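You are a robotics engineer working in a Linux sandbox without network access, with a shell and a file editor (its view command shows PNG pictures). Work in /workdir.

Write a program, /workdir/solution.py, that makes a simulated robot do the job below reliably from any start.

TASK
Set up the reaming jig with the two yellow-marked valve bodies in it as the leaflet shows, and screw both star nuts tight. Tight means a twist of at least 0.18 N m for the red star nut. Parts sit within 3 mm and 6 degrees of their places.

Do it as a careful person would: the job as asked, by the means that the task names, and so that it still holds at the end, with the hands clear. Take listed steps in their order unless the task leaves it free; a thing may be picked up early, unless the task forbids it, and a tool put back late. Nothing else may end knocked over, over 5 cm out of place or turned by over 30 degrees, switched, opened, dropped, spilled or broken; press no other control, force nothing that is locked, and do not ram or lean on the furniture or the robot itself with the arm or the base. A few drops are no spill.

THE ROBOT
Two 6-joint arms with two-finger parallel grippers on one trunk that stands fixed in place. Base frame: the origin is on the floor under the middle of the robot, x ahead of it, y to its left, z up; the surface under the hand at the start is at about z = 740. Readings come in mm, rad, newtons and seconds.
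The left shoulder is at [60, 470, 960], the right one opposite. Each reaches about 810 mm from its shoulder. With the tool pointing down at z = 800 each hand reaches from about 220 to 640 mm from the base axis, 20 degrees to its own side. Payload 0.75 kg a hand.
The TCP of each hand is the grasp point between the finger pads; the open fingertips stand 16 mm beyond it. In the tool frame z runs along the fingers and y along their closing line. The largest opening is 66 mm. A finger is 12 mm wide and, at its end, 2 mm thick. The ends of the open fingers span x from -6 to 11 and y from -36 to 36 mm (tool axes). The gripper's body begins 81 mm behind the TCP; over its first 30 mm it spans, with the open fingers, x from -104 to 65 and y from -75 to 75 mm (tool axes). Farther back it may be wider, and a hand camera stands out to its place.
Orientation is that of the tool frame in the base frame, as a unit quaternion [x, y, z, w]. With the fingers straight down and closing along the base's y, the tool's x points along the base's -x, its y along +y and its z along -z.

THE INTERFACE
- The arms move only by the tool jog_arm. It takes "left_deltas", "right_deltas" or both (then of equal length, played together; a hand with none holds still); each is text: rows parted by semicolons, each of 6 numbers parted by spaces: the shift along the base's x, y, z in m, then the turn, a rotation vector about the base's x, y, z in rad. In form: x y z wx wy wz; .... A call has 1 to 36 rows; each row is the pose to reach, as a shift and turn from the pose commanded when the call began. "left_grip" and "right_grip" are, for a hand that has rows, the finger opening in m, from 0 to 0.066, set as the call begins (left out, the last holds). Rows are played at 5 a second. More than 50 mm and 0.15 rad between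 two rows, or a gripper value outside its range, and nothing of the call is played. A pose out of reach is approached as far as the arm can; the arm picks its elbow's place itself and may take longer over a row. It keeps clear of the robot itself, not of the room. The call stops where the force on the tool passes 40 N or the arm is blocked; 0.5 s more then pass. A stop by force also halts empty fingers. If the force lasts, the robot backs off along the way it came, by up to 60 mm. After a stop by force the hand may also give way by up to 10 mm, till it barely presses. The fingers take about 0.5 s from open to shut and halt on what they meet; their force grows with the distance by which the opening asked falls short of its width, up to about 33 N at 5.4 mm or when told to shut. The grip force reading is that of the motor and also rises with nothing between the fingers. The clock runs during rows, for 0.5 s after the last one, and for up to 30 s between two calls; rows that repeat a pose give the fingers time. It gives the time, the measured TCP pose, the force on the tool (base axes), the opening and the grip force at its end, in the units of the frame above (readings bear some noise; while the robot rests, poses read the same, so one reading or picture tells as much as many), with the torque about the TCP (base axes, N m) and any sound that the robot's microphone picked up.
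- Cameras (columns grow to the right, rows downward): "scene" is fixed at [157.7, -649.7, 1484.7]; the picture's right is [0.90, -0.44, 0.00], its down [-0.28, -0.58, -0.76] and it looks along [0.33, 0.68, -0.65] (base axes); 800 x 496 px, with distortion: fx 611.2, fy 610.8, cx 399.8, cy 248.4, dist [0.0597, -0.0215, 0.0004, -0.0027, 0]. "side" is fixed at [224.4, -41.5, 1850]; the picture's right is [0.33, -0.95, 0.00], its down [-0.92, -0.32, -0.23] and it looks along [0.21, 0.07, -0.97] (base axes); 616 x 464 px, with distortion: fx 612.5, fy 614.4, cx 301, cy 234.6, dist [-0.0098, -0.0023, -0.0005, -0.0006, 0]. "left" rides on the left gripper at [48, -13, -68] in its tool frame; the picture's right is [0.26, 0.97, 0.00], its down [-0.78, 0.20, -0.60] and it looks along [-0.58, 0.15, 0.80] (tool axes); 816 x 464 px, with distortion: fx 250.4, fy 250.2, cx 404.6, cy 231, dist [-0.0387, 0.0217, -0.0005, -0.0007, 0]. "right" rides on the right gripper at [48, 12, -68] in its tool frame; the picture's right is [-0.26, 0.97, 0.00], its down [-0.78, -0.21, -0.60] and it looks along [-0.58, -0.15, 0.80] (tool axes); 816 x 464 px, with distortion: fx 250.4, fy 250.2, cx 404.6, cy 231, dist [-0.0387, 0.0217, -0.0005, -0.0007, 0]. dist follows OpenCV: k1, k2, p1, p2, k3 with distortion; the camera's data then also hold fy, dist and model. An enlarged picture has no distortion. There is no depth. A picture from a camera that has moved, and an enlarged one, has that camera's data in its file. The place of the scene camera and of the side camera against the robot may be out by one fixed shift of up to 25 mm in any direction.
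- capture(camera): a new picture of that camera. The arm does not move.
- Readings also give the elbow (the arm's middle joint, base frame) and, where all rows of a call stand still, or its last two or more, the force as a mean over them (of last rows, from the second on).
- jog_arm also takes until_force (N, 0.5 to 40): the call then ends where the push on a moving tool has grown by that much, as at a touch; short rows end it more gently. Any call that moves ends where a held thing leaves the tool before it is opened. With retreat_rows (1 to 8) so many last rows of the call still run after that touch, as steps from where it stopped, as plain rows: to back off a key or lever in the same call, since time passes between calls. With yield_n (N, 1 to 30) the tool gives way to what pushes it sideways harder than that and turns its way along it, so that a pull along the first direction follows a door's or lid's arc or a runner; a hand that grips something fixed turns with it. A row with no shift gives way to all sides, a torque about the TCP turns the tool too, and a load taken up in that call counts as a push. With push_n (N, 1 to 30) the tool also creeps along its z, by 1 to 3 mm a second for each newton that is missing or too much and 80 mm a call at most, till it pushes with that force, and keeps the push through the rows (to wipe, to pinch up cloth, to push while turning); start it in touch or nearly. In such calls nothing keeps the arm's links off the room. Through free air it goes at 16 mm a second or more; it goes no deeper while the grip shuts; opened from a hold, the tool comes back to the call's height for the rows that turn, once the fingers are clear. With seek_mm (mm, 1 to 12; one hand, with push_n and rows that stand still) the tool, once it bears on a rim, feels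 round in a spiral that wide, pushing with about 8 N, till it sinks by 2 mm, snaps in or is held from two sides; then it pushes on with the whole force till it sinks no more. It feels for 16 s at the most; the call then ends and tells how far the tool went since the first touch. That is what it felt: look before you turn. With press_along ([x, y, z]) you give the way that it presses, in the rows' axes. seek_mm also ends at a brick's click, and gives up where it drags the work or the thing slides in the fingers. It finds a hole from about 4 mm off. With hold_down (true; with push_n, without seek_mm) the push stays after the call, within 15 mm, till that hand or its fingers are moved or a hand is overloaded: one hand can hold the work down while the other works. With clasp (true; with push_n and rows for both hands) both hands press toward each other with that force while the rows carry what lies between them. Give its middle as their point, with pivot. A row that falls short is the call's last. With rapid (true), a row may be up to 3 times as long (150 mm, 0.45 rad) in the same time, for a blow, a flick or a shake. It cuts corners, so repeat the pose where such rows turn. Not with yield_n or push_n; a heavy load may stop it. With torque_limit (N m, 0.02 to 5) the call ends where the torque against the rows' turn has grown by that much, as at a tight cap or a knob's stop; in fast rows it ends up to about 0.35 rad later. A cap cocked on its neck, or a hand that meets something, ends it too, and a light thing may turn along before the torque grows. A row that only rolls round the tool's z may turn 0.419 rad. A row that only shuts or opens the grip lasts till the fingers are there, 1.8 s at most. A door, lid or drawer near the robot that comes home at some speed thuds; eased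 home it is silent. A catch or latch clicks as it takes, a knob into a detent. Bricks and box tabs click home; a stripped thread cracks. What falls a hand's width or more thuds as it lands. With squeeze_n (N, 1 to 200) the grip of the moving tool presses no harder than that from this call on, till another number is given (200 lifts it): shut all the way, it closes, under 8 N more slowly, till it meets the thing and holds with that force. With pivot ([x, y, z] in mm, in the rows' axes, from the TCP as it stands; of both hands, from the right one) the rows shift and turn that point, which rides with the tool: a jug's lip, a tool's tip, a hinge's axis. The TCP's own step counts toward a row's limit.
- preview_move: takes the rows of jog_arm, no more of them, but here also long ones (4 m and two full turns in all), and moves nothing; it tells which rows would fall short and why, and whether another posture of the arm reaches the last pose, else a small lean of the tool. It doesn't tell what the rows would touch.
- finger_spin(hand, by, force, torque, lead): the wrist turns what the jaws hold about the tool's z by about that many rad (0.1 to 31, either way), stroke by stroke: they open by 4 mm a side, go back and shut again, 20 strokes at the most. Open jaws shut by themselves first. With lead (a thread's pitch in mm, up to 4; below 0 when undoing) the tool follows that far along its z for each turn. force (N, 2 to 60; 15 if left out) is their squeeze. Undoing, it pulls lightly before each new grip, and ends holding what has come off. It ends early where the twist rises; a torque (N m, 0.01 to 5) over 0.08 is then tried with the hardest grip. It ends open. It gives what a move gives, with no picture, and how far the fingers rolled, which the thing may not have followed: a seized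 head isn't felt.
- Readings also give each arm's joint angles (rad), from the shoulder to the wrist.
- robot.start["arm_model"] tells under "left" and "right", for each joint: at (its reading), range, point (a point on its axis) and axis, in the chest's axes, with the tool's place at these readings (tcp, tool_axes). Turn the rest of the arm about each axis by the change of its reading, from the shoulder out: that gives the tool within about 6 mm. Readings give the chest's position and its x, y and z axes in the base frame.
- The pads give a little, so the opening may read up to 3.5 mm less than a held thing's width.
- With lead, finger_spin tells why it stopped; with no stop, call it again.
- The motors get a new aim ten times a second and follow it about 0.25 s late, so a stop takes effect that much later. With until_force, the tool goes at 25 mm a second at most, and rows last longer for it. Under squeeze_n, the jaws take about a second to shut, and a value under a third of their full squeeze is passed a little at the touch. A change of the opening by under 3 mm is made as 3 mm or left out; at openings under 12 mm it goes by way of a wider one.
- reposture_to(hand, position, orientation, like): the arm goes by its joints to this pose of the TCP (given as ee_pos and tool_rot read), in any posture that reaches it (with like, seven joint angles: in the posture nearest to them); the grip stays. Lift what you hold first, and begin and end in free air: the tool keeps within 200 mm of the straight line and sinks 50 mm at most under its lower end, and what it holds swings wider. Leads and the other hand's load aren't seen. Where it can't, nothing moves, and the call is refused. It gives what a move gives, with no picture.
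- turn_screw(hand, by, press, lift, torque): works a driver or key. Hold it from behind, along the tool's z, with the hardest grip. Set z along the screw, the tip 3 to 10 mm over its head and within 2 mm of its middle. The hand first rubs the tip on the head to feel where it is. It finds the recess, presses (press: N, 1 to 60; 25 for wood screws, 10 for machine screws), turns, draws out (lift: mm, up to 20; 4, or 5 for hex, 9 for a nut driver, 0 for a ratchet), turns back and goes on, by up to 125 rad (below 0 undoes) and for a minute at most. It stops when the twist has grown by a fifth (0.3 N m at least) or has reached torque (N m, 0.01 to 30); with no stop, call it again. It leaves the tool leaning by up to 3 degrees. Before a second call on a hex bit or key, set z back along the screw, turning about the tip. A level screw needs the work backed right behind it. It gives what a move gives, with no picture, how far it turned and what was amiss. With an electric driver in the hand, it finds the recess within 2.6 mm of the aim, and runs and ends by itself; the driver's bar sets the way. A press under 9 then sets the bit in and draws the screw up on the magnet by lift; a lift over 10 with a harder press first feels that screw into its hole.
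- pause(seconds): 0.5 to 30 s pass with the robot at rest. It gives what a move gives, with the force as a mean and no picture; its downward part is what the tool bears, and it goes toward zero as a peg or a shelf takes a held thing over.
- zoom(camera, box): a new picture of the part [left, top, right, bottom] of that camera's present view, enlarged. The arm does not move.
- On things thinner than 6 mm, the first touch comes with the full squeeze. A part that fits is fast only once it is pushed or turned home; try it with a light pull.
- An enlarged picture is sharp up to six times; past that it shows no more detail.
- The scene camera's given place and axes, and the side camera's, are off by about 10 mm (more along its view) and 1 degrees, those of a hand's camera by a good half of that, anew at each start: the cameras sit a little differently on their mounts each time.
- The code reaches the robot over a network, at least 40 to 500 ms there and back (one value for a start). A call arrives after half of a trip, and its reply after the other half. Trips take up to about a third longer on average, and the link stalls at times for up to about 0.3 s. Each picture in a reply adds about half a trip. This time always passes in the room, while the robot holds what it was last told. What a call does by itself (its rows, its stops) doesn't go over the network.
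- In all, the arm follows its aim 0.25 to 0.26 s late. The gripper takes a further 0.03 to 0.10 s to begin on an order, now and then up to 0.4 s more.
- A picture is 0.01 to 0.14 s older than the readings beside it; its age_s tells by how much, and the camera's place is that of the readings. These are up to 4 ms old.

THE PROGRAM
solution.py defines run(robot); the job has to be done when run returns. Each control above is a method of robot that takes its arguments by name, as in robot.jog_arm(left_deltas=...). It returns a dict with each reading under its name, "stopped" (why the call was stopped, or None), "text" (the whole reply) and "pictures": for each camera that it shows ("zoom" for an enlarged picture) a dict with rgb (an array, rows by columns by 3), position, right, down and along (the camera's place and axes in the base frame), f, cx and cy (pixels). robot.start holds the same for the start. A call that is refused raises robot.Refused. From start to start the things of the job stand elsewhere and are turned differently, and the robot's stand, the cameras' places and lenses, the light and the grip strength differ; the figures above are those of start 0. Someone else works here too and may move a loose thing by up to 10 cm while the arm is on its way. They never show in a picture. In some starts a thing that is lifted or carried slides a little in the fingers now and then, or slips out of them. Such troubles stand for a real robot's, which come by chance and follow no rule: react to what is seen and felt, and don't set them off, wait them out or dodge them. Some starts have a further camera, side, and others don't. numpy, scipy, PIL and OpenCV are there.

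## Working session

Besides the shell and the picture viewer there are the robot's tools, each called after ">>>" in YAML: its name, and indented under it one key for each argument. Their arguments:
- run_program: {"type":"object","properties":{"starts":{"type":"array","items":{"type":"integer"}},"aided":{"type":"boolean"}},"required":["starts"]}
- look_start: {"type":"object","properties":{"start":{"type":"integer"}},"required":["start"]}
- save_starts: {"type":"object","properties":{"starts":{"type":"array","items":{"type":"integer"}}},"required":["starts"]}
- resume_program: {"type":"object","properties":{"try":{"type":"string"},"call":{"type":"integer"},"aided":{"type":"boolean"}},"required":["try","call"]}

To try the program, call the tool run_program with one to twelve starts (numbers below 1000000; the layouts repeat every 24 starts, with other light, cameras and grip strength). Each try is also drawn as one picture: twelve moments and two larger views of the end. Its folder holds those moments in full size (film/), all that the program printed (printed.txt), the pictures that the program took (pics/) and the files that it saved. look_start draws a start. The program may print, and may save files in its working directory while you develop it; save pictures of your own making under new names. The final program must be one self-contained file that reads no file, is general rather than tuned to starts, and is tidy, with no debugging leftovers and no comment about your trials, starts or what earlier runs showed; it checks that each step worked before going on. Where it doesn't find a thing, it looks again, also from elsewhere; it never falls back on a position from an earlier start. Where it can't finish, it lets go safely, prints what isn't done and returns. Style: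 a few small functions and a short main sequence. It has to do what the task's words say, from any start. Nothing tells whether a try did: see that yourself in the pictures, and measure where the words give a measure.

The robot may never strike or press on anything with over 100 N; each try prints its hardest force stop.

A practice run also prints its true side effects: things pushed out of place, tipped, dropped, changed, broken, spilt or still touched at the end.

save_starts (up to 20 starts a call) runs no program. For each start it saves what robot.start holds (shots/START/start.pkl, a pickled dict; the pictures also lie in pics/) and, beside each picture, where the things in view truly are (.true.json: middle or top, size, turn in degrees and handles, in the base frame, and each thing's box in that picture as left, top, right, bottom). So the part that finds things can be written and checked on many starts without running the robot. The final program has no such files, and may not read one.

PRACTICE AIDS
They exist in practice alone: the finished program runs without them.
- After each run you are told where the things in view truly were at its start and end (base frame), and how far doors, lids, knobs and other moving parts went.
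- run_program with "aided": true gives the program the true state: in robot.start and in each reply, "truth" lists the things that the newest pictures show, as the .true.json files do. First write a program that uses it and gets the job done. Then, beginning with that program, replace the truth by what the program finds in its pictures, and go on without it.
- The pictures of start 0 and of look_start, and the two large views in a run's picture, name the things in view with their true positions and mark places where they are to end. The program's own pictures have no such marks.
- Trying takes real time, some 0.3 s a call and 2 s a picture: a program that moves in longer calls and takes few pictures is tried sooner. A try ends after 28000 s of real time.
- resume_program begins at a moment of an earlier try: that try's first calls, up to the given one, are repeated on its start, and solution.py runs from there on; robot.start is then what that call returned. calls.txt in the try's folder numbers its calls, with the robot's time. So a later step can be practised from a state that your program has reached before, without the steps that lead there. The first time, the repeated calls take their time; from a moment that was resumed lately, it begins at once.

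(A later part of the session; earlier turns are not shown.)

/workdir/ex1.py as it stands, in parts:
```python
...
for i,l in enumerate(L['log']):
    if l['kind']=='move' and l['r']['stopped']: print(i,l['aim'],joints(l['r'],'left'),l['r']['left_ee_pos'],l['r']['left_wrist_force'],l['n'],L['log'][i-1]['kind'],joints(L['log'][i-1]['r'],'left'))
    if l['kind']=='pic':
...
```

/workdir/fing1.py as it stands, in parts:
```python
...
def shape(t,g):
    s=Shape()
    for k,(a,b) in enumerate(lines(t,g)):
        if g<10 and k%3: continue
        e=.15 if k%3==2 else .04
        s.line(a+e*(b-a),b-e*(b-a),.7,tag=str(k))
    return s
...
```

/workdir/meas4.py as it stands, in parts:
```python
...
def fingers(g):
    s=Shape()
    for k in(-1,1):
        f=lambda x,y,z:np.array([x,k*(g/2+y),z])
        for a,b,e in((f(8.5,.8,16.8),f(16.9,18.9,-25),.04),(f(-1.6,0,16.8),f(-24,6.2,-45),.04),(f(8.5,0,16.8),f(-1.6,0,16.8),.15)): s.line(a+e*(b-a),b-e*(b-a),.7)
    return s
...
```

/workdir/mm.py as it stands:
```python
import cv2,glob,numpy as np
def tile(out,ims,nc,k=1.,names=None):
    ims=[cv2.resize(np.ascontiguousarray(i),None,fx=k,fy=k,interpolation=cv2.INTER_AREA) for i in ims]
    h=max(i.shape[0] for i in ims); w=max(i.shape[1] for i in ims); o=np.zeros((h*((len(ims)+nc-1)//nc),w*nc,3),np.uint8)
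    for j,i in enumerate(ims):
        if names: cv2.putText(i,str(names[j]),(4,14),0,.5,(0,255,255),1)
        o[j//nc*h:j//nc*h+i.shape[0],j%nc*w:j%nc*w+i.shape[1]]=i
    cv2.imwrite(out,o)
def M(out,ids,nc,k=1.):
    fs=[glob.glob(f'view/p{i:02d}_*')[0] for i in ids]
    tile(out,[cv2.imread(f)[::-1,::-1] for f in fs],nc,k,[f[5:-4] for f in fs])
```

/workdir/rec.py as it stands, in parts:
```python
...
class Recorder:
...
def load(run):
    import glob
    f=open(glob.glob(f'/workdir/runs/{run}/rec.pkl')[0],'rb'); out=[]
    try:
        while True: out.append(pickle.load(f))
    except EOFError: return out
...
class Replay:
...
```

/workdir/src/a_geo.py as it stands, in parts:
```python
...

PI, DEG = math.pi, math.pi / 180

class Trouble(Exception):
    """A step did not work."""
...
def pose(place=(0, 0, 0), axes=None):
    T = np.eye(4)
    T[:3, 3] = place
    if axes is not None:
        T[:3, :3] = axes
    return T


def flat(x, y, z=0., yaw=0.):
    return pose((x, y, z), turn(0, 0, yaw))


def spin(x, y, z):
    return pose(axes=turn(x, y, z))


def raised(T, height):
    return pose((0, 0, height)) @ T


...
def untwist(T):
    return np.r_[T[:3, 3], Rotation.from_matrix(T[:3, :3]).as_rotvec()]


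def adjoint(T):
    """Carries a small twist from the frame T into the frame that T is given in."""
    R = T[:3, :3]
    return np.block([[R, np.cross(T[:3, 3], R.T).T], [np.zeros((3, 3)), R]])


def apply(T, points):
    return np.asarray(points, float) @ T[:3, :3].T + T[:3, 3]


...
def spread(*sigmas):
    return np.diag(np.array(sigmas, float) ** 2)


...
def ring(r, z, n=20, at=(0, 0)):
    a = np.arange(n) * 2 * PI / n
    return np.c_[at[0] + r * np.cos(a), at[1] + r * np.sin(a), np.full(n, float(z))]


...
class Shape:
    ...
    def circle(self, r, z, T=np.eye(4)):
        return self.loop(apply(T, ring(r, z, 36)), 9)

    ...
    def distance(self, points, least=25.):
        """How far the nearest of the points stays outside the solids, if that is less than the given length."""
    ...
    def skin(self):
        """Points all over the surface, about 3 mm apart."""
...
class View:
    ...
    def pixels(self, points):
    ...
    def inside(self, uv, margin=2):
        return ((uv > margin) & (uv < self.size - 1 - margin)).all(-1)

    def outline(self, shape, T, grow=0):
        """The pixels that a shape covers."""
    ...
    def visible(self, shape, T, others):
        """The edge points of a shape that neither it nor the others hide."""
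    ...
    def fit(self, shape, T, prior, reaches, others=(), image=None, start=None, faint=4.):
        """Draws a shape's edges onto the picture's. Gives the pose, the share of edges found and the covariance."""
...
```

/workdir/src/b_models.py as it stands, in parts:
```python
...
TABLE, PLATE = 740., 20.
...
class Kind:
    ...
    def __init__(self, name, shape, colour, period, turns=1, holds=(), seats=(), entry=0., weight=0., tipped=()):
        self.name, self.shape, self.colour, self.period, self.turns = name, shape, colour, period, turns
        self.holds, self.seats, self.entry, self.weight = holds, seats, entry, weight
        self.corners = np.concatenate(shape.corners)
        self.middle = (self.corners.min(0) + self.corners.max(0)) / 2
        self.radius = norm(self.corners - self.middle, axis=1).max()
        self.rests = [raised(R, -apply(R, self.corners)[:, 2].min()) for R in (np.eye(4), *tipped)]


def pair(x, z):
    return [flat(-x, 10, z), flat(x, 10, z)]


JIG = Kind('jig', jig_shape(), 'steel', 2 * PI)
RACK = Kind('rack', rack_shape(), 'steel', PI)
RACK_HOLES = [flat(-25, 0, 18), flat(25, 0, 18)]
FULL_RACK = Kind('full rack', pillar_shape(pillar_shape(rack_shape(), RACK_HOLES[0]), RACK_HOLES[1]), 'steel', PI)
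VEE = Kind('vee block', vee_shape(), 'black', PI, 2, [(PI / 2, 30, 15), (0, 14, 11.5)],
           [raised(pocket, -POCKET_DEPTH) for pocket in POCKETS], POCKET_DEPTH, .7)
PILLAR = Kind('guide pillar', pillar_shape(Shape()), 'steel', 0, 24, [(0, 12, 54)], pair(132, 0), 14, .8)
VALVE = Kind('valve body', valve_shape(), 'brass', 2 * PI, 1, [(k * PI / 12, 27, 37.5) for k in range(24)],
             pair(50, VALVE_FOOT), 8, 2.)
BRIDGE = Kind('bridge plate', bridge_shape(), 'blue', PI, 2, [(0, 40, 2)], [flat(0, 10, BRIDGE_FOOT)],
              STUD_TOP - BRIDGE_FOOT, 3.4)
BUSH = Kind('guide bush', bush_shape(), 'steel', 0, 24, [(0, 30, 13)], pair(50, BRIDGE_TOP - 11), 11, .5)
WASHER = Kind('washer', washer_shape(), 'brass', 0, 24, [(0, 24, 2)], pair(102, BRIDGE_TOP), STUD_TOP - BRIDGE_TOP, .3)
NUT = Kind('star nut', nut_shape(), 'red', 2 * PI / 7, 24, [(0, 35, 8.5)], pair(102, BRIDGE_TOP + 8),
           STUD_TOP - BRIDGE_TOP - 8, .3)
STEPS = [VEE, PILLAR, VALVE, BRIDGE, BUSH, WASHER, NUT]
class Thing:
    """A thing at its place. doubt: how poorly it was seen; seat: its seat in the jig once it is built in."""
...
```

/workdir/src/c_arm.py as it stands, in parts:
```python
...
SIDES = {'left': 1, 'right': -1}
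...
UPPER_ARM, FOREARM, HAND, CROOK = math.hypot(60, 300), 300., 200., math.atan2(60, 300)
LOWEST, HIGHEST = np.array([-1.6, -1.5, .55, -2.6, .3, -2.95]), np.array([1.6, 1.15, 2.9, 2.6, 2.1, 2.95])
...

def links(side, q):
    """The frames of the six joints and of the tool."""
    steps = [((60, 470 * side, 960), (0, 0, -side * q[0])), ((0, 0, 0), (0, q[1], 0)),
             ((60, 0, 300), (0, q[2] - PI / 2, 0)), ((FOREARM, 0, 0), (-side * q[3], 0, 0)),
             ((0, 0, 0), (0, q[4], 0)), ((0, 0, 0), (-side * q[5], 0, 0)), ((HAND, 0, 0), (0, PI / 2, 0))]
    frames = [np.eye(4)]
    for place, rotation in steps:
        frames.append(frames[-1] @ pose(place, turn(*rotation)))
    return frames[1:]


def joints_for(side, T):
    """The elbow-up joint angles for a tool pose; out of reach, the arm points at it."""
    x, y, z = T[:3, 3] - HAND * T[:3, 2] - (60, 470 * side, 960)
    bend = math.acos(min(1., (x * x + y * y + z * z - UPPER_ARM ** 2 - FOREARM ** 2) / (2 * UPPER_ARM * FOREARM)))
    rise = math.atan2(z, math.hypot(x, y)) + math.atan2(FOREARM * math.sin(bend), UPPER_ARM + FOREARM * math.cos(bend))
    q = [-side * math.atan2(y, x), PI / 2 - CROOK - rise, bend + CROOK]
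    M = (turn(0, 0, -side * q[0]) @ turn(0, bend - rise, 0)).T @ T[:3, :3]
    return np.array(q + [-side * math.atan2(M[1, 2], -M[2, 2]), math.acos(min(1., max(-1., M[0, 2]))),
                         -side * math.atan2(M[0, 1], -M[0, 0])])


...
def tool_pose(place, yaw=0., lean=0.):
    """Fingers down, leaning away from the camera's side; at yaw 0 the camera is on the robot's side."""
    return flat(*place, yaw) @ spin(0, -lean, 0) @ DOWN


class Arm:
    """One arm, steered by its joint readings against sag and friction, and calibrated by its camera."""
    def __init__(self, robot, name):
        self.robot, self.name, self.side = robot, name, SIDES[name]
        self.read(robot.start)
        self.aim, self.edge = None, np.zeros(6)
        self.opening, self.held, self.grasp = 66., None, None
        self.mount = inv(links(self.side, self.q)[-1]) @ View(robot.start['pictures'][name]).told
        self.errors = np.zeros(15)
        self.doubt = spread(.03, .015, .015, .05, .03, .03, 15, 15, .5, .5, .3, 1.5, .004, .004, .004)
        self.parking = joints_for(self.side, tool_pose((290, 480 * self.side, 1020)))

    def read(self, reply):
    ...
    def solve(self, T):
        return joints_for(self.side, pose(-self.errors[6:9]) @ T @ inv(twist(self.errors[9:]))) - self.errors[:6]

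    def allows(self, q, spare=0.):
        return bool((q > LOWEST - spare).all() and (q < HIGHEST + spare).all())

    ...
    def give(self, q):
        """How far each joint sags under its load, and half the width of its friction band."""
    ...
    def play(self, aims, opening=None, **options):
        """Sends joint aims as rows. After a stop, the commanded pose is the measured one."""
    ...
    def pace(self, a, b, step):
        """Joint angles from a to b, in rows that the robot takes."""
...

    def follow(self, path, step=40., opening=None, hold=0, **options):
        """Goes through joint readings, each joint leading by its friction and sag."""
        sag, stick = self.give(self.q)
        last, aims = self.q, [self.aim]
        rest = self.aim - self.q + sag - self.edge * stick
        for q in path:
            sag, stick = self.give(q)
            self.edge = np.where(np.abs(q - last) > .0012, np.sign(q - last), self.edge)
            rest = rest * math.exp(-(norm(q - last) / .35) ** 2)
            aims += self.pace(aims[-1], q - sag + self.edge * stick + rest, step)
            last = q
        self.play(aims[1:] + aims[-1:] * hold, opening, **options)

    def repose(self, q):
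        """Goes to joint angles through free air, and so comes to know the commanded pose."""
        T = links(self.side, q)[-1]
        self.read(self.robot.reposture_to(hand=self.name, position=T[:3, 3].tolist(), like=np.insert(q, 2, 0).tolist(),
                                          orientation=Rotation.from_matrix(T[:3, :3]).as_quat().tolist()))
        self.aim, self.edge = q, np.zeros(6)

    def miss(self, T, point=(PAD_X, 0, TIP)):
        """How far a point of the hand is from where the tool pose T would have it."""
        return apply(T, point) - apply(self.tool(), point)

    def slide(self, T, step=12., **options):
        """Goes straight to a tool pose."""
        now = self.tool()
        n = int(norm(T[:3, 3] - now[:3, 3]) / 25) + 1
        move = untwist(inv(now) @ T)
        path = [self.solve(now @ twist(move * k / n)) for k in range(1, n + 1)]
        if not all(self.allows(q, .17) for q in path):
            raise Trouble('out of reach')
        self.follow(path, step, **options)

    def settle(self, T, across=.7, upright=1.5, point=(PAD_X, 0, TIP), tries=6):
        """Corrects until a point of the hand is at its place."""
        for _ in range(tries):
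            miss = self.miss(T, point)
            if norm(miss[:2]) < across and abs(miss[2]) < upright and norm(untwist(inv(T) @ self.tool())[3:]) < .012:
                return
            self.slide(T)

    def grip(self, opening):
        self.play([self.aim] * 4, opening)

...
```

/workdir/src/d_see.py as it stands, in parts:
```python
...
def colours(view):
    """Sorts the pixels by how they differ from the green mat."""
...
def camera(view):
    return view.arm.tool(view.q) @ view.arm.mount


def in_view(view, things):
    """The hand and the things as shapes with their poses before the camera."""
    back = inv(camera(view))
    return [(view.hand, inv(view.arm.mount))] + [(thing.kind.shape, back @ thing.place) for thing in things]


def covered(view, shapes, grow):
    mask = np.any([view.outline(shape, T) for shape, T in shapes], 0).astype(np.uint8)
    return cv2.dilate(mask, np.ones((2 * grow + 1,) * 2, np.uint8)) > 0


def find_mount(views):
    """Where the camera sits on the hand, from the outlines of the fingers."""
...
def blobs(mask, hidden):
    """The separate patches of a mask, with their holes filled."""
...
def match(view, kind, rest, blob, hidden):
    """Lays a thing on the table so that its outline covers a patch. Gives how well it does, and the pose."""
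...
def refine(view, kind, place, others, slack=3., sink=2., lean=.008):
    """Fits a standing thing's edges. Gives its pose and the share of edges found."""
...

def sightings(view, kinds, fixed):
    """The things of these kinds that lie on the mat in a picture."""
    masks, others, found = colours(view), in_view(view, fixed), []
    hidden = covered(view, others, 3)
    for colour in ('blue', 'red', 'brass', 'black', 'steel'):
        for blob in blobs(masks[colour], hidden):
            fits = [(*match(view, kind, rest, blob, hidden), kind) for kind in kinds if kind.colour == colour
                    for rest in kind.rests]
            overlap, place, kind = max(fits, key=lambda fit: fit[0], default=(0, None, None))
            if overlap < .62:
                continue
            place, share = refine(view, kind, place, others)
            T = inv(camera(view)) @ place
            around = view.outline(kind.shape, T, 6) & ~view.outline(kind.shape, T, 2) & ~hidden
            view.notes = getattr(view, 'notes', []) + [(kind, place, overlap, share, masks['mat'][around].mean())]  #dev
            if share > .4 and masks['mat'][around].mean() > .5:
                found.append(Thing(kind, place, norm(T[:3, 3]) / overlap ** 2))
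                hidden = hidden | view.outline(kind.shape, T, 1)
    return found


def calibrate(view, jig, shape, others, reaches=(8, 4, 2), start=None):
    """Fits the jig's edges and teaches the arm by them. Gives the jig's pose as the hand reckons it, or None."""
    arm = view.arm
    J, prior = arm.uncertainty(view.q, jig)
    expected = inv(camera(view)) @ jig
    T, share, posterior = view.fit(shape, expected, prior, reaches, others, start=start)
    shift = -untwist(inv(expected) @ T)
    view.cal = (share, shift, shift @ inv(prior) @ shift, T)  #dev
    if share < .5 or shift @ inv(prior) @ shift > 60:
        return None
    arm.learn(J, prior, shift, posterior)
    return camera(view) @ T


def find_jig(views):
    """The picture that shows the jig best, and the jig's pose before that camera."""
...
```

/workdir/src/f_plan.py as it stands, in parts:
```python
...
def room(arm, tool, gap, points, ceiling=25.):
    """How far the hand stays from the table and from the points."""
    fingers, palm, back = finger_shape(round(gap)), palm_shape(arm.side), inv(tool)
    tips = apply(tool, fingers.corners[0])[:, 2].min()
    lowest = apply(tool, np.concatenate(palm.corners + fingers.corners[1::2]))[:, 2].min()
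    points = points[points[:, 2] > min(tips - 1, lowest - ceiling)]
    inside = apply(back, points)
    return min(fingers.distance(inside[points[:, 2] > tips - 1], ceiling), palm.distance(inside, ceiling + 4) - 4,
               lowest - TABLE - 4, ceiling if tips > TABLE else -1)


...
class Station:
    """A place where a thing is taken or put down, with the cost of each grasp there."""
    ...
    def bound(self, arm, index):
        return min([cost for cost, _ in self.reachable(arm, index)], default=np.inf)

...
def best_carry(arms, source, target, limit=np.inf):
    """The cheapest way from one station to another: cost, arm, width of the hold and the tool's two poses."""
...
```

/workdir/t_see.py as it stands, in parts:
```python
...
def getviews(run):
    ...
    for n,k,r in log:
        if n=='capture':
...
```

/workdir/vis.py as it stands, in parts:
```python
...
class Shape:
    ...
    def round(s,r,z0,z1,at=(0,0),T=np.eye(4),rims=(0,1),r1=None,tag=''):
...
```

```bash
cd /workdir; python - <<'E'
s=open('src/c_arm.py').read()
s=s.replace("    bend = math.acos(min(1., (x * x + y * y + z * z - UPPER_ARM ** 2 - FOREARM ** 2) / (2 * UPPER_ARM * FOREARM)))",
            "    bend = math.acos(min(.98, (x * x + y * y + z * z - UPPER_ARM ** 2 - FOREARM ** 2) / (2 * UPPER_ARM * FOREARM)))")
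s=s.replace("self.aim, self.edge = None, np.zeros(6)\n","self.aim, self.edge, self.bias = None, np.zeros(6), np.zeros(6)\n")
old=s[s.index("    def follow("):s.index("    def repose(")]
new='''    def follow(self, path, step=40., opening=None, hold=0, touching=False, **options):
        """Goes through joint readings, each joint leading by its friction and sag."""
        last, aims, moved = self.q, [self.aim], np.zeros(6, bool)
        for q in path:
            sag, stick = self.give(q)
            moves = np.abs(q - last) > LEAST_MOVE
            self.edge, moved = np.where(moves, np.sign(q - last), self.edge), moved | moves
            self.bias = self.bias * math.exp(-(norm(q - last) / .35) ** 2)
            aims += self.pace(aims[-1], np.where(moved, q - sag + self.edge * stick + self.bias, aims[0]), step)
            last = np.where(moves, q, last)
        self.play(aims[1:] + aims[-1:] * hold, opening, **options)
        if not touching:
            self.bias = self.bias + .5 * moved * np.clip(path[-1] - self.q, -.012, .012)

'''
s=s.replace(old,new)
s=s.replace("\n\ndef links(","LEAST_MOVE = np.array([.8, 1, 1.5, 2, 2, 2]) / 1000\n\n\ndef links(",1).replace("/ 1000\n\nLEAST","/ 1000\nLEAST")
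s=s.replace("self.allows(q, .17)","self.allows(q, .14)")
s=s.replace("""                return
            self.slide(T)
""","""                return
            self.slide(T)
            log('   settle', self.miss(T, point))  #dev
""")
s=s.replace("self.parking = joints_for(self.side, tool_pose((290, 480 * self.side, 1020)))","self.parking = tool_pose((290, 480 * self.side, 1020))")
open('src/c_arm.py','w').write(s)

s=open('src/a_geo.py').read()
s=s.replace("PI, DEG = math.pi","from devlog import log, dev  #dev\nPI, DEG = math.pi")
open('src/a_geo.py','w').write(s)

s=open('src/d_see.py').read()
old=s[s.index("def sightings("):s.index("def calibrate(")]
new='''def sightings(view, masks, kinds, known):
    """The things of these kinds that lie on the mat in a picture, apart from the known ones."""
    others, found = in_view(view, known), []
    hidden, back = covered(view, others, 3), inv(camera(view))
    for colour in ('blue', 'red', 'brass', 'black', 'steel'):
        for blob in blobs(masks[colour], hidden):
            fits = [(*match(view, kind, rest, blob, hidden), kind) for kind in kinds if kind.colour == colour
                    for rest in kind.rests]
            overlap, place, kind = max(fits, key=lambda fit: fit[0], default=(0, None, None))
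            if overlap < .62:
                continue
            place, share = refine(view, kind, place, others)
            around = view.outline(kind.shape, back @ place, 6) & ~view.outline(kind.shape, back @ place, 2) & ~hidden
            if share > .45 and around.any() and masks['mat'][around].mean() > .6:
                found.append(Thing(kind, place, norm(apply(back, place[:3, 3])) / overlap ** 2))
                hidden = hidden | view.outline(kind.shape, back @ place, 1)
    for rack in [thing for thing in found if thing.kind is FULL_RACK]:
        rack.kind = RACK
        for hole in RACK_HOLES:
            place, share = refine(view, PILLAR, rack.place @ hole, others, 1.5, 1.)
            found += [Thing(PILLAR, place, rack.doubt)] * (share > .45)
    return found


'''
s=s.replace(old,new)
s=s.replace("    view.cal = (share, shift, shift @ inv(prior) @ shift, T)  #dev\n","    log('   cal', share, shift[:3], np.degrees(shift[3:]), shift @ inv(prior) @ shift) if share else 0  #dev\n")
open('src/d_see.py','w').write(s)
s=open('src/b_models.py').read()
s=s.replace('''        self.rests = [raised(R, -apply(R, self.corners)[:, 2].min()) for R in (np.eye(4), *tipped)]
''','''        self.rests = [raised(R, -apply(R, self.corners)[:, 2].min()) for R in (np.eye(4), *tipped)]

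    def turned(self, place, like, period=None):
        """Of the poses that look the same as this one, the nearest to another."""
        R, period = place[:3, :3].T @ like[:3, :3], self.period if period is None else period
        yaw = math.atan2(R[1, 0] - R[0, 1], R[0, 0] + R[1, 1])
        return place @ spin(0, 0, round(yaw / period) * period if period else yaw)
''')
s+='''
    def overlaps(self, other):
        return any(a.kind.shape.distance(apply(inv(a.place), [b.middle])) < 8 for a, b in ((self, other), (other, self)))
'''
open('src/b_models.py','w').write(s)
E
cat > devlog.py <<'E'
import numpy as np,time
class dev: f=None; robot=None; quiet=False
def log(*a):
    def fmt(x):
        if isinstance(x,np.ndarray):
            if x.shape==(4,4): return '<%.1f %.1f %.1f y%.1f t%.1f>'%(*x[:3,3],np.degrees(np.arctan2(x[1,0],x[0,0])),np.degrees(np.arccos(min(1,abs(x[2,2])))))
            return '['+' '.join('%.1f'%v for v in x.ravel())+']'
        return '%.2f'%x if isinstance(x,float) else str(x)
    if dev.quiet: return
    r=dev.robot; print(('%4d %5.0f'%(r.n,r.t) if r else ''),*map(fmt,a),file=dev.f,flush=True)
E
cat > src/g_bench.py <<'E'
from f_plan import *  #dev


# ---------------------------------------------------------------- the bench

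SURVEY = [(290, 420, 1040, -15, -5), (470, 400, 1040, -15, 3), (540, 300, 1050, -15, 12), (500, 130, 1040, -15, 15),
          (400, 120, 1030, -40, 5), (300, 80, 1030, -15, -5)]
LOOSE = [FULL_RACK, VEE, VALVE, BRIDGE, BUSH, WASHER, NUT]


class Bench:
    """The two arms, and what they have seen of the table."""

    def __init__(self, robot):
        self.arms = [Arm(robot, name) for name in SIDES]
        self.jig, self.things = None, []
        self.cells = np.stack(np.meshgrid(np.arange(200., 1000, 10), np.arange(-850., 850, 10), [TABLE], indexing='ij'), -1)[:, :, 0]
        self.bare, self.taken = np.zeros((2, *self.cells.shape[:2]))

    def loose(self, kind=None):
        return [thing for thing in self.things if thing.seat is None and kind in (None, thing.kind)]

    def built(self, kind=None):
        return [thing for thing in self.things if thing.seat is not None and kind in (None, thing.kind)]

    def carried(self, view):
        return [Thing(view.arm.held.kind, view.arm.tool(view.q) @ view.arm.grasp)] if view.arm.held else []

    def others(self, view, thing=None):
        """What may hide a thing in a picture."""
        return in_view(view, [t for t in (self.jig, *self.things, *self.carried(view)) if t is not thing])

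    def walls(self):
        """Points round whatever large things stand behind the jig."""
        blocked = (self.taken > 0) & (self.bare == 0) & (self.cells[..., 0] > self.jig.place[0, 3] + 50)
        blocked = cv2.morphologyEx(blocked.astype(np.uint8), cv2.MORPH_OPEN, np.ones((5, 5), np.uint8))
        rim = self.cells[blocked > cv2.erode(blocked, np.ones((5, 5), np.uint8))]
        return np.concatenate([rim + (0, 0, height) for height in range(0, 231, 10)])

    def points(self, without=None):
        """Points on all that the hand must keep off."""
        things = [thing for thing in (self.jig, *self.things) if thing is not without]
        return np.concatenate([self.walls()] + [apply(thing.place, thing.kind.shape.skin()) for thing in things])

    def note(self, view):
        """Brings the loose things and the bare mat up to date with a picture."""
        masks, back = colours(view), inv(camera(view))
        known = [self.jig, *self.built(), *self.carried(view)]
        hidden = covered(view, in_view(view, known), 3)
        for thing in self.loose():
            whole = view.outline(thing.kind.shape, back @ thing.place)
            shown = whole & ~hidden
            if shown.sum() > max(40, .6 * whole.sum()) and view.inside(view.pixels(apply(back, thing.middle)), 8):
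                if masks['mat'][shown].mean() > .85:
                    log('  gone', thing.kind.name, thing.place)  #dev
                    self.things.remove(thing)
                elif masks[thing.kind.colour][shown].mean() > .7 and thing.doubt < 1.3 * norm(apply(back, thing.middle)):
                    known += [thing] * (thing.kind not in (RACK, PILLAR))
        for new in sightings(view, masks, LOOSE, known):
            self.enter(new)
        hidden = covered(view, in_view(view, [self.jig, *self.things, *self.carried(view)]), 4)
        seen = apply(back, self.cells)
        uv = view.pixels(seen)
        ok = view.inside(uv) & (norm(seen, axis=2) < 2.2 * np.minimum(seen[..., 2], camera(view)[2, 3] - TABLE))
        u, v = (uv * ok[..., None]).round().astype(int).transpose(2, 0, 1)
        self.bare += ok & ~hidden[v, u] & (cv2.erode(masks['mat'].view(np.uint8), np.ones((3, 3), np.uint8)) > 0)[v, u]
        self.taken += ok & ~hidden[v, u] & ~masks['mat'][v, u]

    def enter(self, new):
        """Takes a sighting into the list of things, unless a better one holds its place."""
        offset = apply(inv(self.jig.place), new.middle)
        if abs(offset[0]) > 600 or abs(offset[1]) > 380:
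            return
        rivals = [thing for thing in self.loose() if thing.overlaps(new) and {thing.kind, new.kind} != {RACK, PILLAR}]
        if any(thing.doubt < new.doubt for thing in rivals):
            return
        same = next((thing for thing in rivals if thing.kind is new.kind), None)
        self.things = [thing for thing in self.things if thing is same or thing not in rivals]
        if same:
            same.place, same.doubt = new.kind.turned(new.place, same.place), new.doubt
        else:
            log('  new', new.kind.name, new.place, new.doubt, [t.kind.name for t in rivals])  #dev
            self.things.append(new)

    def align(self, view, reaches=(8, 4, 2)):
        return calibrate(view, self.jig.place, JIG.shape, self.others(view, self.jig), reaches)

    def look(self, arm):
        """Takes a picture and learns from it. view.jig is the jig as the hand now reckons it, if it shows."""
        view = arm.look()
        view.jig = self.align(view)
        self.note(view)
        return view

    def clear(self, arm, q, points, gap):
        """Whether the hand and its load can travel at these joint angles."""
        tool = raised(arm.tool(q), -15)
        near = points[norm(points[:, :2] - tool[:2, 3], axis=1) < 260]
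        if arm.held:
            kind, place = arm.held.kind, tool @ arm.grasp
            if apply(place, kind.corners)[:, 2].min() < TABLE or kind.shape.distance(apply(inv(place), near), 10) < 8:
                return False
        return room(arm, tool, gap, near, 10) > 8

    def travel(self, arm, goal, opening=None):
        """Takes a hand up, over everything and down to a tool pose; the other hand makes way first."""
        for other in self.arms:
            if other is not arm and norm(other.tool()[:3, 3] - other.parking[:3, 3]) > 60:
                self.travel_alone(other, other.parking)
        self.travel_alone(arm, goal, opening)

    def travel_alone(self, arm, goal, opening=None):
        start, points, gap = arm.tool(), self.points(), max(arm.gap, opening or 0)

        def column(T, level):
            heights = np.linspace(0, max(0, level - T[2, 3]), math.ceil(max(0, level - T[2, 3]) / 30) + 1)
            return [np.clip(arm.solve(raised(T, height)), LOWEST - .15, HIGHEST) for height in heights]

        for level in np.arange(min(start[2, 3], goal[2, 3]), 1100, 20):
            up, down = column(start, level), column(goal, level)[::-1]
            across = arm.pace(up[-1], down[0], 20)
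            if all(self.clear(arm, q, points, gap) for q in [up[-1]] + across[::-1]):
                break
        else:
            raise Trouble('no free way')
        if len(up) > 1 and opening is not None:
            arm.follow(up[1:], 30)
            up = up[-1:]
        arm.follow(up[1:] + down[:1], opening=opening, touching=True)
        arm.follow(down[1:] or down, 25)

    def survey(self):
        """Looks the table over with both hands, finds the jig and calibrates the arms on it."""
        pictures = {}
        for arm in self.arms:
            arm.repose(arm.solve(raised(arm.parking, 30)))
        for arm in self.arms:
            pictures[arm] = []
            for x, y, z, yaw, lean in SURVEY:
                arm.follow([arm.solve(tool_pose((x, y * arm.side, z), yaw * DEG * arm.side, lean * DEG))], hold=1)
                pictures[arm].append(arm.look())
            arm.follow([arm.solve(arm.parking)])
            arm.mount = find_mount(pictures[arm])
        for arm, views in pictures.items():
            best, T = find_jig(views)
            if self.jig is None:
                seen = camera(best) @ T
                self.jig = Thing(JIG, flat(*seen[:2, 3], TABLE + PLATE, math.atan2(seen[1, 0], seen[0, 0])))
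                log('jig', self.jig.place)  #dev
            calibrate(best, self.jig.place, JIG.shape, in_view(best, []), (4, 2), T)
            for view in sorted(views, key=lambda view: norm(view.q - best.q))[1:]:
                self.align(view, (16, 8, 4, 2))
            log(arm.name, np.degrees(arm.errors[:6]), arm.errors[6:12])  #dev
        for view in sum(pictures.values(), []):
            self.note(view)
E
cat > t_bench.py <<'E'
import sys,time,pickle; sys.path[:0]=['/workdir','/workdir/src']
from g_bench import *
from rec import *
from mm import tile
import g_bench
def plot(b):
    im=np.zeros(b.bare.shape+(3,),np.uint8)+60; im[b.taken>0]=(200,200,200); im[b.bare>0]=(0,110,0); im=cv2.resize(im,None,fx=5,fy=5,interpolation=0)
    P=b.points(); u=((P[:,:2]-(195,-855))/2).astype(int); ok=(u>=0).all(1)&(u<im.shape[:2]).all(1); im[u[ok,0],u[ok,1]]=(0,0,255)
    return im[::-1,::-1]
if __name__=='__main__':
  ims=[]
  for run in sys.argv[1:]:
    g_bench.SURVEY[:]=g_bench.SURVEY[:6]+g_bench.SURVEY[:2]
    R=Replay(run); b=Bench(R); t=time.time(); dev.quiet=True; b.survey(); print(time.time()-t,[t.kind.name[-4:] for t in b.things]); ims.append(plot(b))
  tile('view/a.png',ims,2)
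E
cat > t2.py <<'E'
from t_bench import *
from t_see import getviews
ims=[]
for run in ('009_start0','009_start7','009_start8'):
    arms,V=getviews(run); b=Bench(Replay(run)); b.arms=list(arms.values()); dev.quiet=True; t=time.time()
    for h,arm in arms.items():
        views=V[h]; arm.mount=find_mount(views); best,T=find_jig(views)
        if b.jig is None:
            seen = camera(best) @ T; b.jig = Thing(JIG, flat(*seen[:2, 3], TABLE + PLATE, math.atan2(seen[1, 0], seen[0, 0])))
        calibrate(best, b.jig.place, JIG.shape, in_view(best, []), (4, 2), T)
        for view in sorted(views, key=lambda view: norm(view.q - best.q))[1:]: b.align(view, (16, 8, 4, 2))
    for v in V['left'][:6]+V['right'][:6]: b.note(v)
    print(time.time()-t,len(b.things),sorted(t.kind.name[-4:] for t in b.things)); ims.append(plot(b))
tile('view/a.png',ims,2)
E
rm -f view/a.png; python t2.py
```

```text
13.335021495819092 18 [' nut', ' nut', 'body', 'body', 'bush', 'bush', 'late', 'llar', 'llar', 'lock', 'lock', 'lock', 'lock', 'lock', 'lock', 'rack', 'sher', 'sher']
10.832335472106934 18 [' nut', ' nut', 'body', 'body', 'bush', 'bush', 'late', 'llar', 'llar', 'lock', 'lock', 'lock', 'lock', 'lock', 'lock', 'rack', 'sher', 'sher']
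12.915348291397095 18 [' nut', ' nut', 'body', 'body', 'bush', 'bush', 'late', 'llar', 'llar', 'lock', 'lock', 'lock', 'lock', 'lock', 'lock', 'rack', 'sher', 'sher']
```

View /workdir/view/a.png

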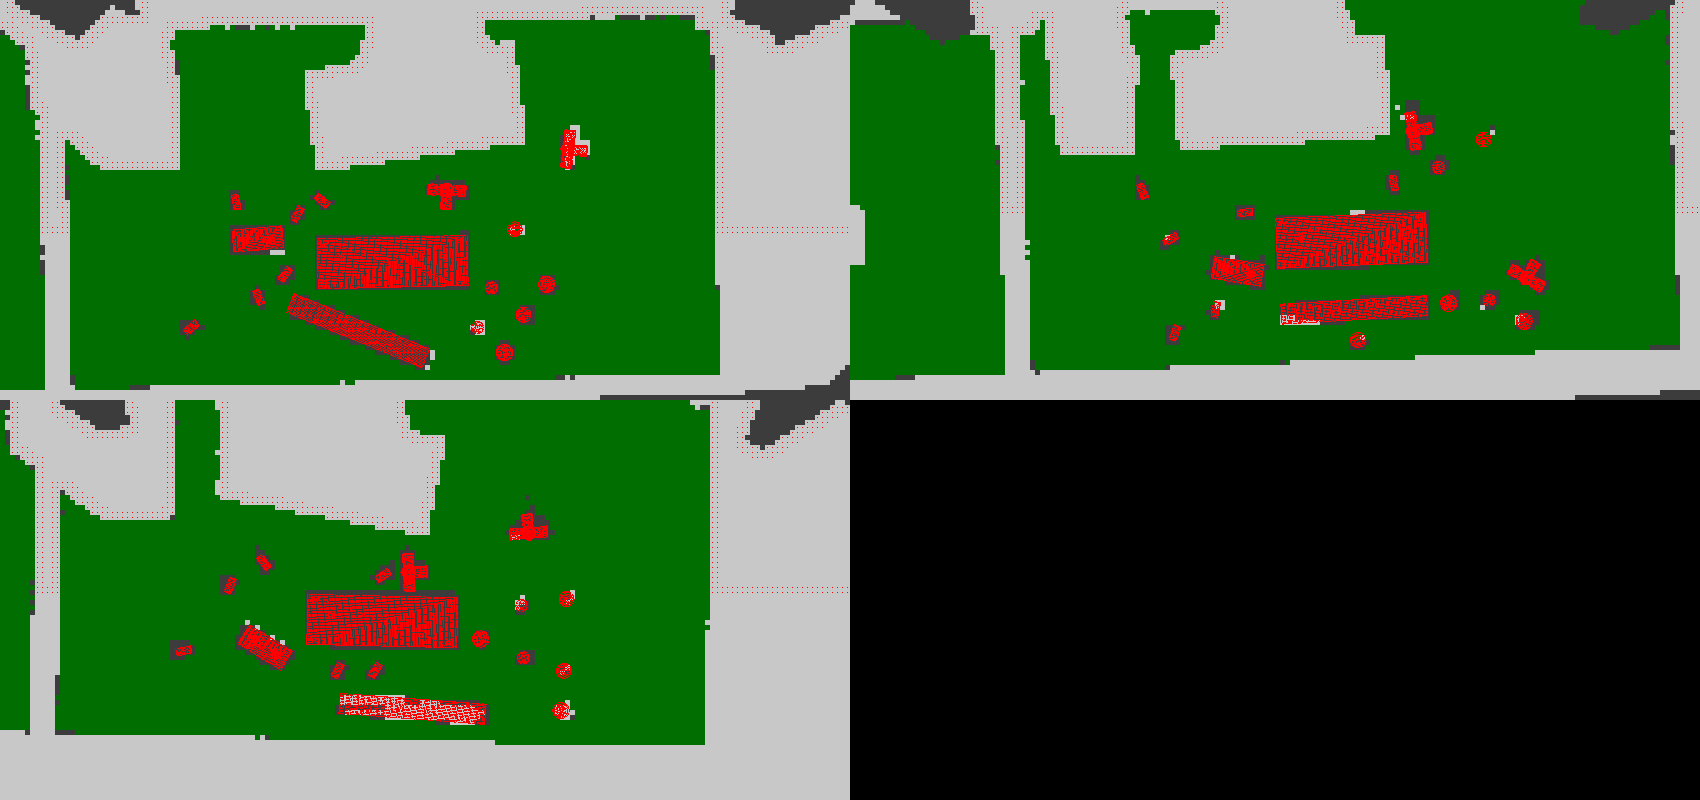

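```bash
cd /workdir; cat > src/h_work.py <<'E'
from g_bench import *  #dev


# ---------------------------------------------------------------- taking and putting

TAKING_PLAY, PUTTING_PLAY = 14., 6.


def locate(bench, arm, thing):
    """Looks at a loose thing from close by, and fails if it is not where it was."""
    before = thing.place
    view = bench.look(arm)
    if thing not in bench.things:
        raise Trouble(f'the {thing.kind.name} has gone')
    place, share = refine(view, thing.kind, thing.place, bench.others(view, thing), 2.)
    log('  locate', before, place, share)  #dev
    dev.snap(view, bench, 'locate', [Thing(thing.kind, place)], thing)  #dev
    if share < .45:
        bench.things.remove(thing)
        raise Trouble(f'the {thing.kind.name} does not show')
    thing.place, thing.doubt = thing.kind.turned(place, before), norm(apply(inv(camera(view)), thing.middle))
    moved = untwist(inv(before) @ thing.place)
    if norm(moved[:3]) > 10 or norm(moved[3:]) > 12 * DEG:
        raise Trouble(f'the {thing.kind.name} lies otherwise')


def take(bench, arm, thing, width, tool, rise):
    grasp = inv(thing.place) @ tool
    hover = apply(thing.place, thing.kind.corners)[:, 2].max() + 14 - apply(tool, PAD)[2]
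    outlook, points, wide = raised(tool, hover) @ pose((0, 0, -15)), bench.points(), min(66., width + 30)
    while room(arm, raised(outlook, -8), wide, points) < 5 and outlook[2, 3] < 1000:
        outlook = raised(outlook, 10)
    bench.travel(arm, outlook, wide)
    locate(bench, arm, thing)
    tool = thing.place @ grasp
    arm.slide(raised(tool, hover - 5), opening=width + TAKING_PLAY)
    arm.settle(raised(tool, hover - 5), 2., 4.)
    arm.slide(raised(tool, 1))
    arm.settle(tool, 1.2, 1.2, tries=3)
    arm.grip(0)
    log('  gripped', arm.gap, width, arm.miss(tool))  #dev
    if not width - 5 < arm.gap < width + 3:
        arm.grip(width + TAKING_PLAY)
        arm.slide(raised(tool, hover))
        raise Trouble(f'the {thing.kind.name} is not between the fingers')
    bench.things.remove(thing)
    arm.held, arm.grasp = thing, inv(arm.tool()) @ thing.place
    arm.grasp[1, 3] = inv(grasp)[1, 3]
    arm.slide(raised(tool, rise))


def check_grasp(bench, view):
    """Sees how the thing lies in the fingers."""
    arm = view.arm
    pads = adjoint(inv(arm.grasp) @ pose(PAD))
    prior = pads @ spread(2.5, .7, 2.5, .02, .06, .03) @ pads.T
    T, share, _ = view.fit(arm.held.kind.shape, inv(arm.mount) @ arm.grasp, prior, (10, 5, 2), in_view(view, []))
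    d = untwist(pose(-PAD) @ arm.mount @ T @ inv(arm.grasp) @ pose(PAD)); log('  in hand', share, d[:3], np.degrees(d[3:]), arm.gap)  #dev
    if share < .4:
        raise Trouble(f'the {arm.held.kind.name} does not show in the fingers')
    arm.grasp = arm.mount @ T


def lower(arm, place, entry):
    """Lowers the held thing to its place, and feels round for the way in where it stays on a rim."""
    tool, foot = place @ inv(arm.grasp), arm.grasp[:3, 3]
    arm.slide(raised(tool, entry + 3))
    arm.settle(raised(tool, entry + 3), point=foot)
    for radius in (0, 1.5, 3., 4.5):
        depth = max(-4., -arm.miss(tool, foot)[2] - 9)
        for points in [ring(radius, depth, 10)] * (radius > 0):
            arm.follow([arm.solve(pose(shift) @ tool) for shift in (*points, points[0])], 3, touching=True)
        arm.slide(raised(tool, -4), 4, touching=True, hold=1)
        log('  lowered', radius, arm.miss(tool, foot), arm.reply[arm.name + '_wrist_force'])  #dev
        if arm.miss(tool, foot)[2] > -3:
            return True
    return False


def let_go(bench, arm):
    """Opens the fingers where the thing stands, and lifts them off it."""
    thing, tool = arm.held, arm.tool()
    thing.place = tool @ arm.grasp
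    bench.things.append(thing)
    arm.held = None
    arm.grip(arm.gap + 2 + PUTTING_PLAY)
    top = apply(thing.place, thing.kind.corners)[:, 2].max()
    arm.slide(raised(tool, top + 16 - apply(tool, PAD)[2]))
    return thing


def put(bench, arm, place, tool, entry):
    kind = arm.held.kind
    place = kind.turned(place, tool @ arm.grasp, 2 * PI / kind.turns * (kind.turns < 24))
    above = raised(place @ inv(arm.grasp), entry + 14)
    bench.travel(arm, above)
    arm.settle(above, 3., 4., tries=2)
    view = bench.look(arm)
    check_grasp(bench, view)
    dev.snap(view, bench, 'above')  #dev
    if view.jig is not None and entry:
        place = view.jig @ inv(bench.jig.place) @ place
    lower(arm, place, entry)
    return let_go(bench, arm)


def check_seat(bench, arm, thing, seat):
    """Looks whether a thing sits in its seat."""
    thing.seat, kind = seat, thing.kind
    view = bench.look(arm)
    jig = bench.jig.place if view.jig is None else view.jig
    place, share = refine(view, kind, thing.place, bench.others(view, thing), 2.5, 2.5, .04)
    off = untwist(inv(kind.turned(jig @ seat, place, 2 * PI / kind.turns * (kind.turns < 24))) @ place)
    thing.place = bench.jig.place @ inv(jig) @ place
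    log('  seat', share, off[:3], np.degrees(off[3:]))  #dev
    dev.snap(view, bench, 'seat')  #dev


# ---------------------------------------------------------------- the job

def resting_places(bench, thing):
    """Free places on the mat where one grasp can be changed for another."""
    kind = thing.kind
    busy = np.ones(bench.bare.shape, np.uint8) * (bench.bare > 0)
    index = ((bench.points(thing)[:, :2] - bench.cells[0, 0, :2]) / 10).round().astype(int)
    busy[tuple(index.clip(0, np.array(busy.shape) - 1).T)] = 0
    space = 10 * cv2.distanceTransform(busy, cv2.DIST_L2, 5) - min(kind.radius, 60)
    places = []
    for centre in ((300, 0), (380, 0), (330, 150), (330, -150)):
        cost = norm(bench.cells[..., :2] - centre, axis=2) + 4 * np.maximum(45 - space, 0) + 1e4 * (space < 18)
        x, y, _ = bench.cells[np.unravel_index(cost.argmin(), cost.shape)]
        places += [flat(x, y, TABLE, yaw) for yaw in np.arange(0, 2 * PI / kind.turns - .01, PI / 4)]
    return places


def next_move(bench, kind):
    """The thing to move next, the seat that it is meant for, the station it goes to, and how."""
    seats = [seat for seat in kind.seats if not any(thing.seat is seat for thing in bench.built(kind))]
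    sources = {thing: Station(kind, thing.place, bench.points(thing), 22, TAKING_PLAY) for thing in bench.loose(kind)}
    if not sources:
        raise Trouble(f'no {kind.name} was found')
    targets = [Station(kind, bench.jig.place @ seat, bench.points(), kind.entry + 14, PUTTING_PLAY) for seat in seats]
    choices = [min(((best_carry(bench.arms, source, target), thing, seat, target) for thing, source in sources.items()),
                   key=lambda choice: choice[0][0]) for seat, target in zip(seats, targets)]
    carry, thing, seat, target = max(choices, key=lambda choice: choice[0][0])
    log('direct', [round(float(c[0][0]), 1) for c in choices])  #dev
    best, limit = (thing, seat, target, carry), carry[0] - 2.5
    floor = best_carry(bench.arms, target, target)[0] / 2
    for thing, source in sources.items() if limit > floor + .5 else ():
        places = [other.place for other in targets if other is not target] if kind is PILLAR else resting_places(bench, thing)
        points = bench.points(thing)
        for place in places:
            stop = Station(kind, place, points, 28, TAKING_PLAY)
            first = best_carry(bench.arms, source, stop, limit - floor)
            second = best_carry(bench.arms, stop, target, limit - first[0])
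            if first[1] and second[1]:
                best, limit = (thing, None, stop, first), first[0] + second[0]
        if best[1] is None:
            break
    if best[3][1] is None:
        raise Trouble(f'no way to bring a {kind.name} to its seat')
    return best


def build(bench, kind):
    """Brings one thing of a kind into the jig, or a stage nearer to it."""
    thing, seat, target, (cost, arm, width, take_at, put_at) = next_move(bench, kind)
    log('MOVE', kind.name, thing.place, 'relay' if seat is None else seat[:2, 3], target.place, arm.name, width, cost, take_at, put_at)  #dev
    take(bench, arm, thing, width, take_at, 22)
    put(bench, arm, target.place, put_at, kind.entry if seat is not None or kind is PILLAR else 0)
    if seat is not None:
        check_seat(bench, arm, thing, seat)
E
cat > devrun.py <<'E'
import sys,os,pickle,copyreg,traceback,json; sys.path[:0]=['/workdir','/workdir/src']
from h_work import *
from rec import Recorder
import b_models
KINDS={k.name:k for k in vars(b_models).values() if isinstance(k,Kind)}
def kind_of(n): return KINDS[n]
copyreg.pickle(Kind,lambda k:(kind_of,(k.name,)))
def snap(view,bench,tag,extra=(),without=None):
    im=view.rgb[:,:,::-1].copy(); J=getattr(view,'jig',None)
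    ts=[(Thing(JIG,bench.jig.place if J is None else J),(0,255,255))]+[(t,(255,0,255)) for t in [*bench.things,*bench.carried(view),*extra] if t is not without]
    al=in_view(view,[t for t,_ in ts])
    for k,(t,c) in enumerate(ts):
        T=al[k+1][1]; P,_=view.visible(t.kind.shape,T,al[:k+1]+al[k+2:])
        for u in view.pixels(apply(T,P)): cv2.circle(im,(int(u[0]*16),int(u[1]*16)),5,c,-1,cv2.LINE_AA,4)
    cv2.imwrite('s%04d_%s.jpg'%(dev.robot.n,tag),im[::-1,::-1],[1,92])
dev.snap=snap
def save(bench):
    rs=[a.robot for a in bench.arms]
    for a in bench.arms: a.robot=None
    pickle.dump(bench,open('b%04d.pkl'%dev.robot.n,'wb'))
    for a,r in zip(bench.arms,rs): a.robot=r
dev.save=save
def loadb(path,robot=None):
    b=pickle.load(open(path,'rb'))
    for a in b.arms: a.robot=robot
    for t in b.things:
        if t.seat is not None: t.seat=min(t.kind.seats,key=lambda s:norm(s-t.seat))
    return b
def begin(robot):
    robot=dev.robot=Recorder(robot); dev.f=open('log.txt','w')
    if robot.start['t']>0:
        run,n=open('/workdir/resume.txt').read().split(); robot.n=int(n)
        return robot,loadb('/workdir/runs/%s/b%04d.pkl'%(run,int(n)),robot)
    return robot,None
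E
cat > solution.py <<'E'
import sys; sys.path[:0]=['/workdir','/workdir/src']
from devrun import *
def run(robot):
    robot,bench=begin(robot)
    try:
        if bench is None:
            bench=Bench(robot); bench.survey()
        for kind in STEPS[:2]:
            for n in range(14):
                if len(bench.built(kind))==len(kind.seats): break
                save(bench)
                try: build(bench,kind)
                except Trouble as e:
                    log('TROUBLE',e)
                    if any(a.held for a in bench.arms): raise
        save(bench)
    except Exception: log(traceback.format_exc())
E
sed -i 's/^class dev: f=None; robot=None; quiet=False/class dev: f=None; robot=None; quiet=False; snap=save=lambda *a:None/' devlog.py
cat > t3.py <<'E'
from devrun import *
import time
from t_see import getviews
from rec import Replay
for run in ('009_start0','009_start7','009_start8'):
    arms,V=getviews(run); b=Bench(Replay(run)); b.arms=list(arms.values()); dev.quiet=True
    for h,arm in arms.items():
        views=V[h]; arm.mount=find_mount(views); best,T=find_jig(views)
        if b.jig is None:
            seen = camera(best) @ T; b.jig = Thing(JIG, flat(*seen[:2, 3], TABLE + PLATE, math.atan2(seen[1, 0], seen[0, 0])))
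        calibrate(best, b.jig.place, JIG.shape, in_view(best, []), (4, 2), T)
        for view in sorted(views, key=lambda view: norm(view.q - best.q))[1:]: b.align(view, (16, 8, 4, 2))
    for v in V['left'][:6]+V['right'][:6]: b.note(v)
    dev.quiet=True; out=''
    for kind in STEPS:
        while len(b.built(kind))<len(kind.seats):
            t=time.time(); thing,seat,target,(cost,arm,width,A,B)=next_move(b,kind); thing.place=target.place; thing.seat=seat
            out+=' %s%s%+.0f/%.1f(%.0fs)'%('>' if seat is None else '',arm.name[0],math.degrees(math.asin(-A[2,0])),cost,time.time()-t)
        out+=' |'
    print(out)
E
python t3.py
```

```text
/workdir/src/h_work.py:155: RuntimeWarning: invalid value encountered in scalar subtract
  second = best_carry(bench.arms, stop, target, limit - first[0])
Traceback (most recent call last):
  File "/workdir/t3.py", line 17, in <module>
    t=time.time(); thing,seat,target,(cost,arm,width,A,B)=next_move(b,kind); thing.place=target.place; thing.seat=seat
                                                          ~~~~~~~~~^^^^^^^^
  File "/workdir/src/h_work.py", line 161, in next_move
    raise Trouble(f'no way to bring a {kind.name} to its seat')
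a_geo.Trouble: no way to bring a bridge plate to its seat
```

```bash
cd /workdir; cat > t4.py <<'E'
from devrun import *
from t_see import getviews
from rec import Replay
run='009_start0'
arms,V=getviews(run); b=Bench(Replay(run)); b.arms=list(arms.values()); dev.quiet=True
for h,arm in arms.items():
    views=V[h]; arm.mount=find_mount(views); best,T=find_jig(views)
    if b.jig is None:
        seen = camera(best) @ T; b.jig = Thing(JIG, flat(*seen[:2, 3], TABLE + PLATE, math.atan2(seen[1, 0], seen[0, 0])))
    calibrate(best, b.jig.place, JIG.shape, in_view(best, []), (4, 2), T)
    for view in sorted(views, key=lambda view: norm(view.q - best.q))[1:]: b.align(view, (16, 8, 4, 2))
for v in V['left'][:6]+V['right'][:6]: b.note(v)
for kind in STEPS[:3]:
    for t,s in zip(b.loose(kind),kind.seats): t.seat=s; t.place=b.jig.place@s
t=b.loose(BRIDGE)[0]; dev.quiet=False; log(t.place,b.jig.place)
S=Station(BRIDGE,t.place,b.points(t),22,14); D=Station(BRIDGE,b.jig.place@BRIDGE.seats[0],b.points(),49,6)
for a in b.arms:
    for k in range(13): log(a.name,np.degrees(LEANS[k]),S.bound(a,k),S.best(a,k)[0],D.bound(a,k),D.best(a,k)[0])
E
python t4.py
```

```text
 <333.7 128.8 738.2 y67.8 t0.4> <470.6 59.7 760.0 y-88.7 t0.0>
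 left 0.00 0.06 inf inf inf
 left 8.00 0.13 inf 0.56 0.56
 left -8.00 0.08 inf 0.66 0.66
 left 16.00 0.27 inf 0.19 0.19
 left -16.00 0.16 inf 0.44 0.44
 left 23.00 0.56 inf 0.42 0.42
 left -23.00 0.29 inf 0.54 0.54
 left 30.00 1.05 inf 0.88 1.22
 left -30.00 0.50 inf 0.68 0.68
 left 37.00 1.79 inf 1.59 inf
 left -37.00 0.74 inf 0.87 0.87
 left 45.00 2.97 inf 2.75 inf
 left -45.00 1.04 inf 1.14 1.94
 right 0.00 inf inf inf inf
 right 8.00 inf inf inf inf
 right -8.00 inf inf inf inf
 right 16.00 inf inf inf inf
 right -16.00 inf inf inf inf
 right 23.00 1.21 inf inf inf
 right -23.00 inf inf inf inf
 right 30.00 1.20 inf 2.89 3.25
 right -30.00 inf inf 2.15 2.16
 right 37.00 2.68 inf 1.82 inf
 right -37.00 inf inf 1.28 1.28
 right 45.00 inf inf 2.56 inf
 right -45.00 inf inf 1.40 2.23
```

```bash
cd /workdir; sed -i 's/ceiling if tips > TABLE else -1/ceiling if tips > TABLE - 4 else -1/' src/f_plan.py
python - <<'E'
s=open('src/h_work.py').read()
s=s.replace('''            second = best_carry(bench.arms, stop, target, limit - first[0])
            if first[1] and second[1]:''','''            second = first[1] and best_carry(bench.arms, stop, target, limit - first[0])
            if second and second[1]:''')
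open('src/h_work.py','w').write(s)
E
python t3.py
```

```text
 l-23/2.4(1s) l+16/1.6(1s) l+16/0.9(1s) l+16/1.2(1s) l-8/0.6(0s) l-8/3.9(0s) | l-45/3.4(1s) l+8/0.1(0s) | r+37/4.1(3s) r-37/3.5(0s) | l+16/0.5(0s) | >r+0/0.0(1s) r+16/0.7(1s) l+16/0.3(0s) | l+23/1.6(1s) r+8/0.2(0s) | l-37/2.6(1s) r+8/0.3(0s) |
 >l-16/1.0(1s) r+23/1.3(1s) >l-0/0.0(1s) r+16/1.3(1s) >l-37/3.4(1s) r+16/1.4(1s) >l-0/0.1(1s) r-8/1.2(0s) >r+16/5.6(1s) r+16/1.1(0s) >l-0/0.0(1s) r+8/1.1(0s) | l-30/1.8(1s) r-30/1.5(1s) | r-16/0.6(1s) r-37/2.8(0s) | r+8/0.4(0s) | r+8/0.3(1s) r+23/1.4(0s) | r+23/0.9(1s) r-8/0.1(0s) | r-23/0.9(1s) r-0/0.0(0s) |Traceback (most recent call last):
  File "/workdir/t3.py", line 17, in <module>
    t=time.time(); thing,seat,target,(cost,arm,width,A,B)=next_move(b,kind); thing.place=target.place; thing.seat=seat
                                                          ~~~~~~~~~^^^^^^^^
  File "/workdir/src/h_work.py", line 161, in next_move
    raise Trouble(f'no way to bring a {kind.name} to its seat')
a_geo.Trouble: no way to bring a valve body to its seat
```

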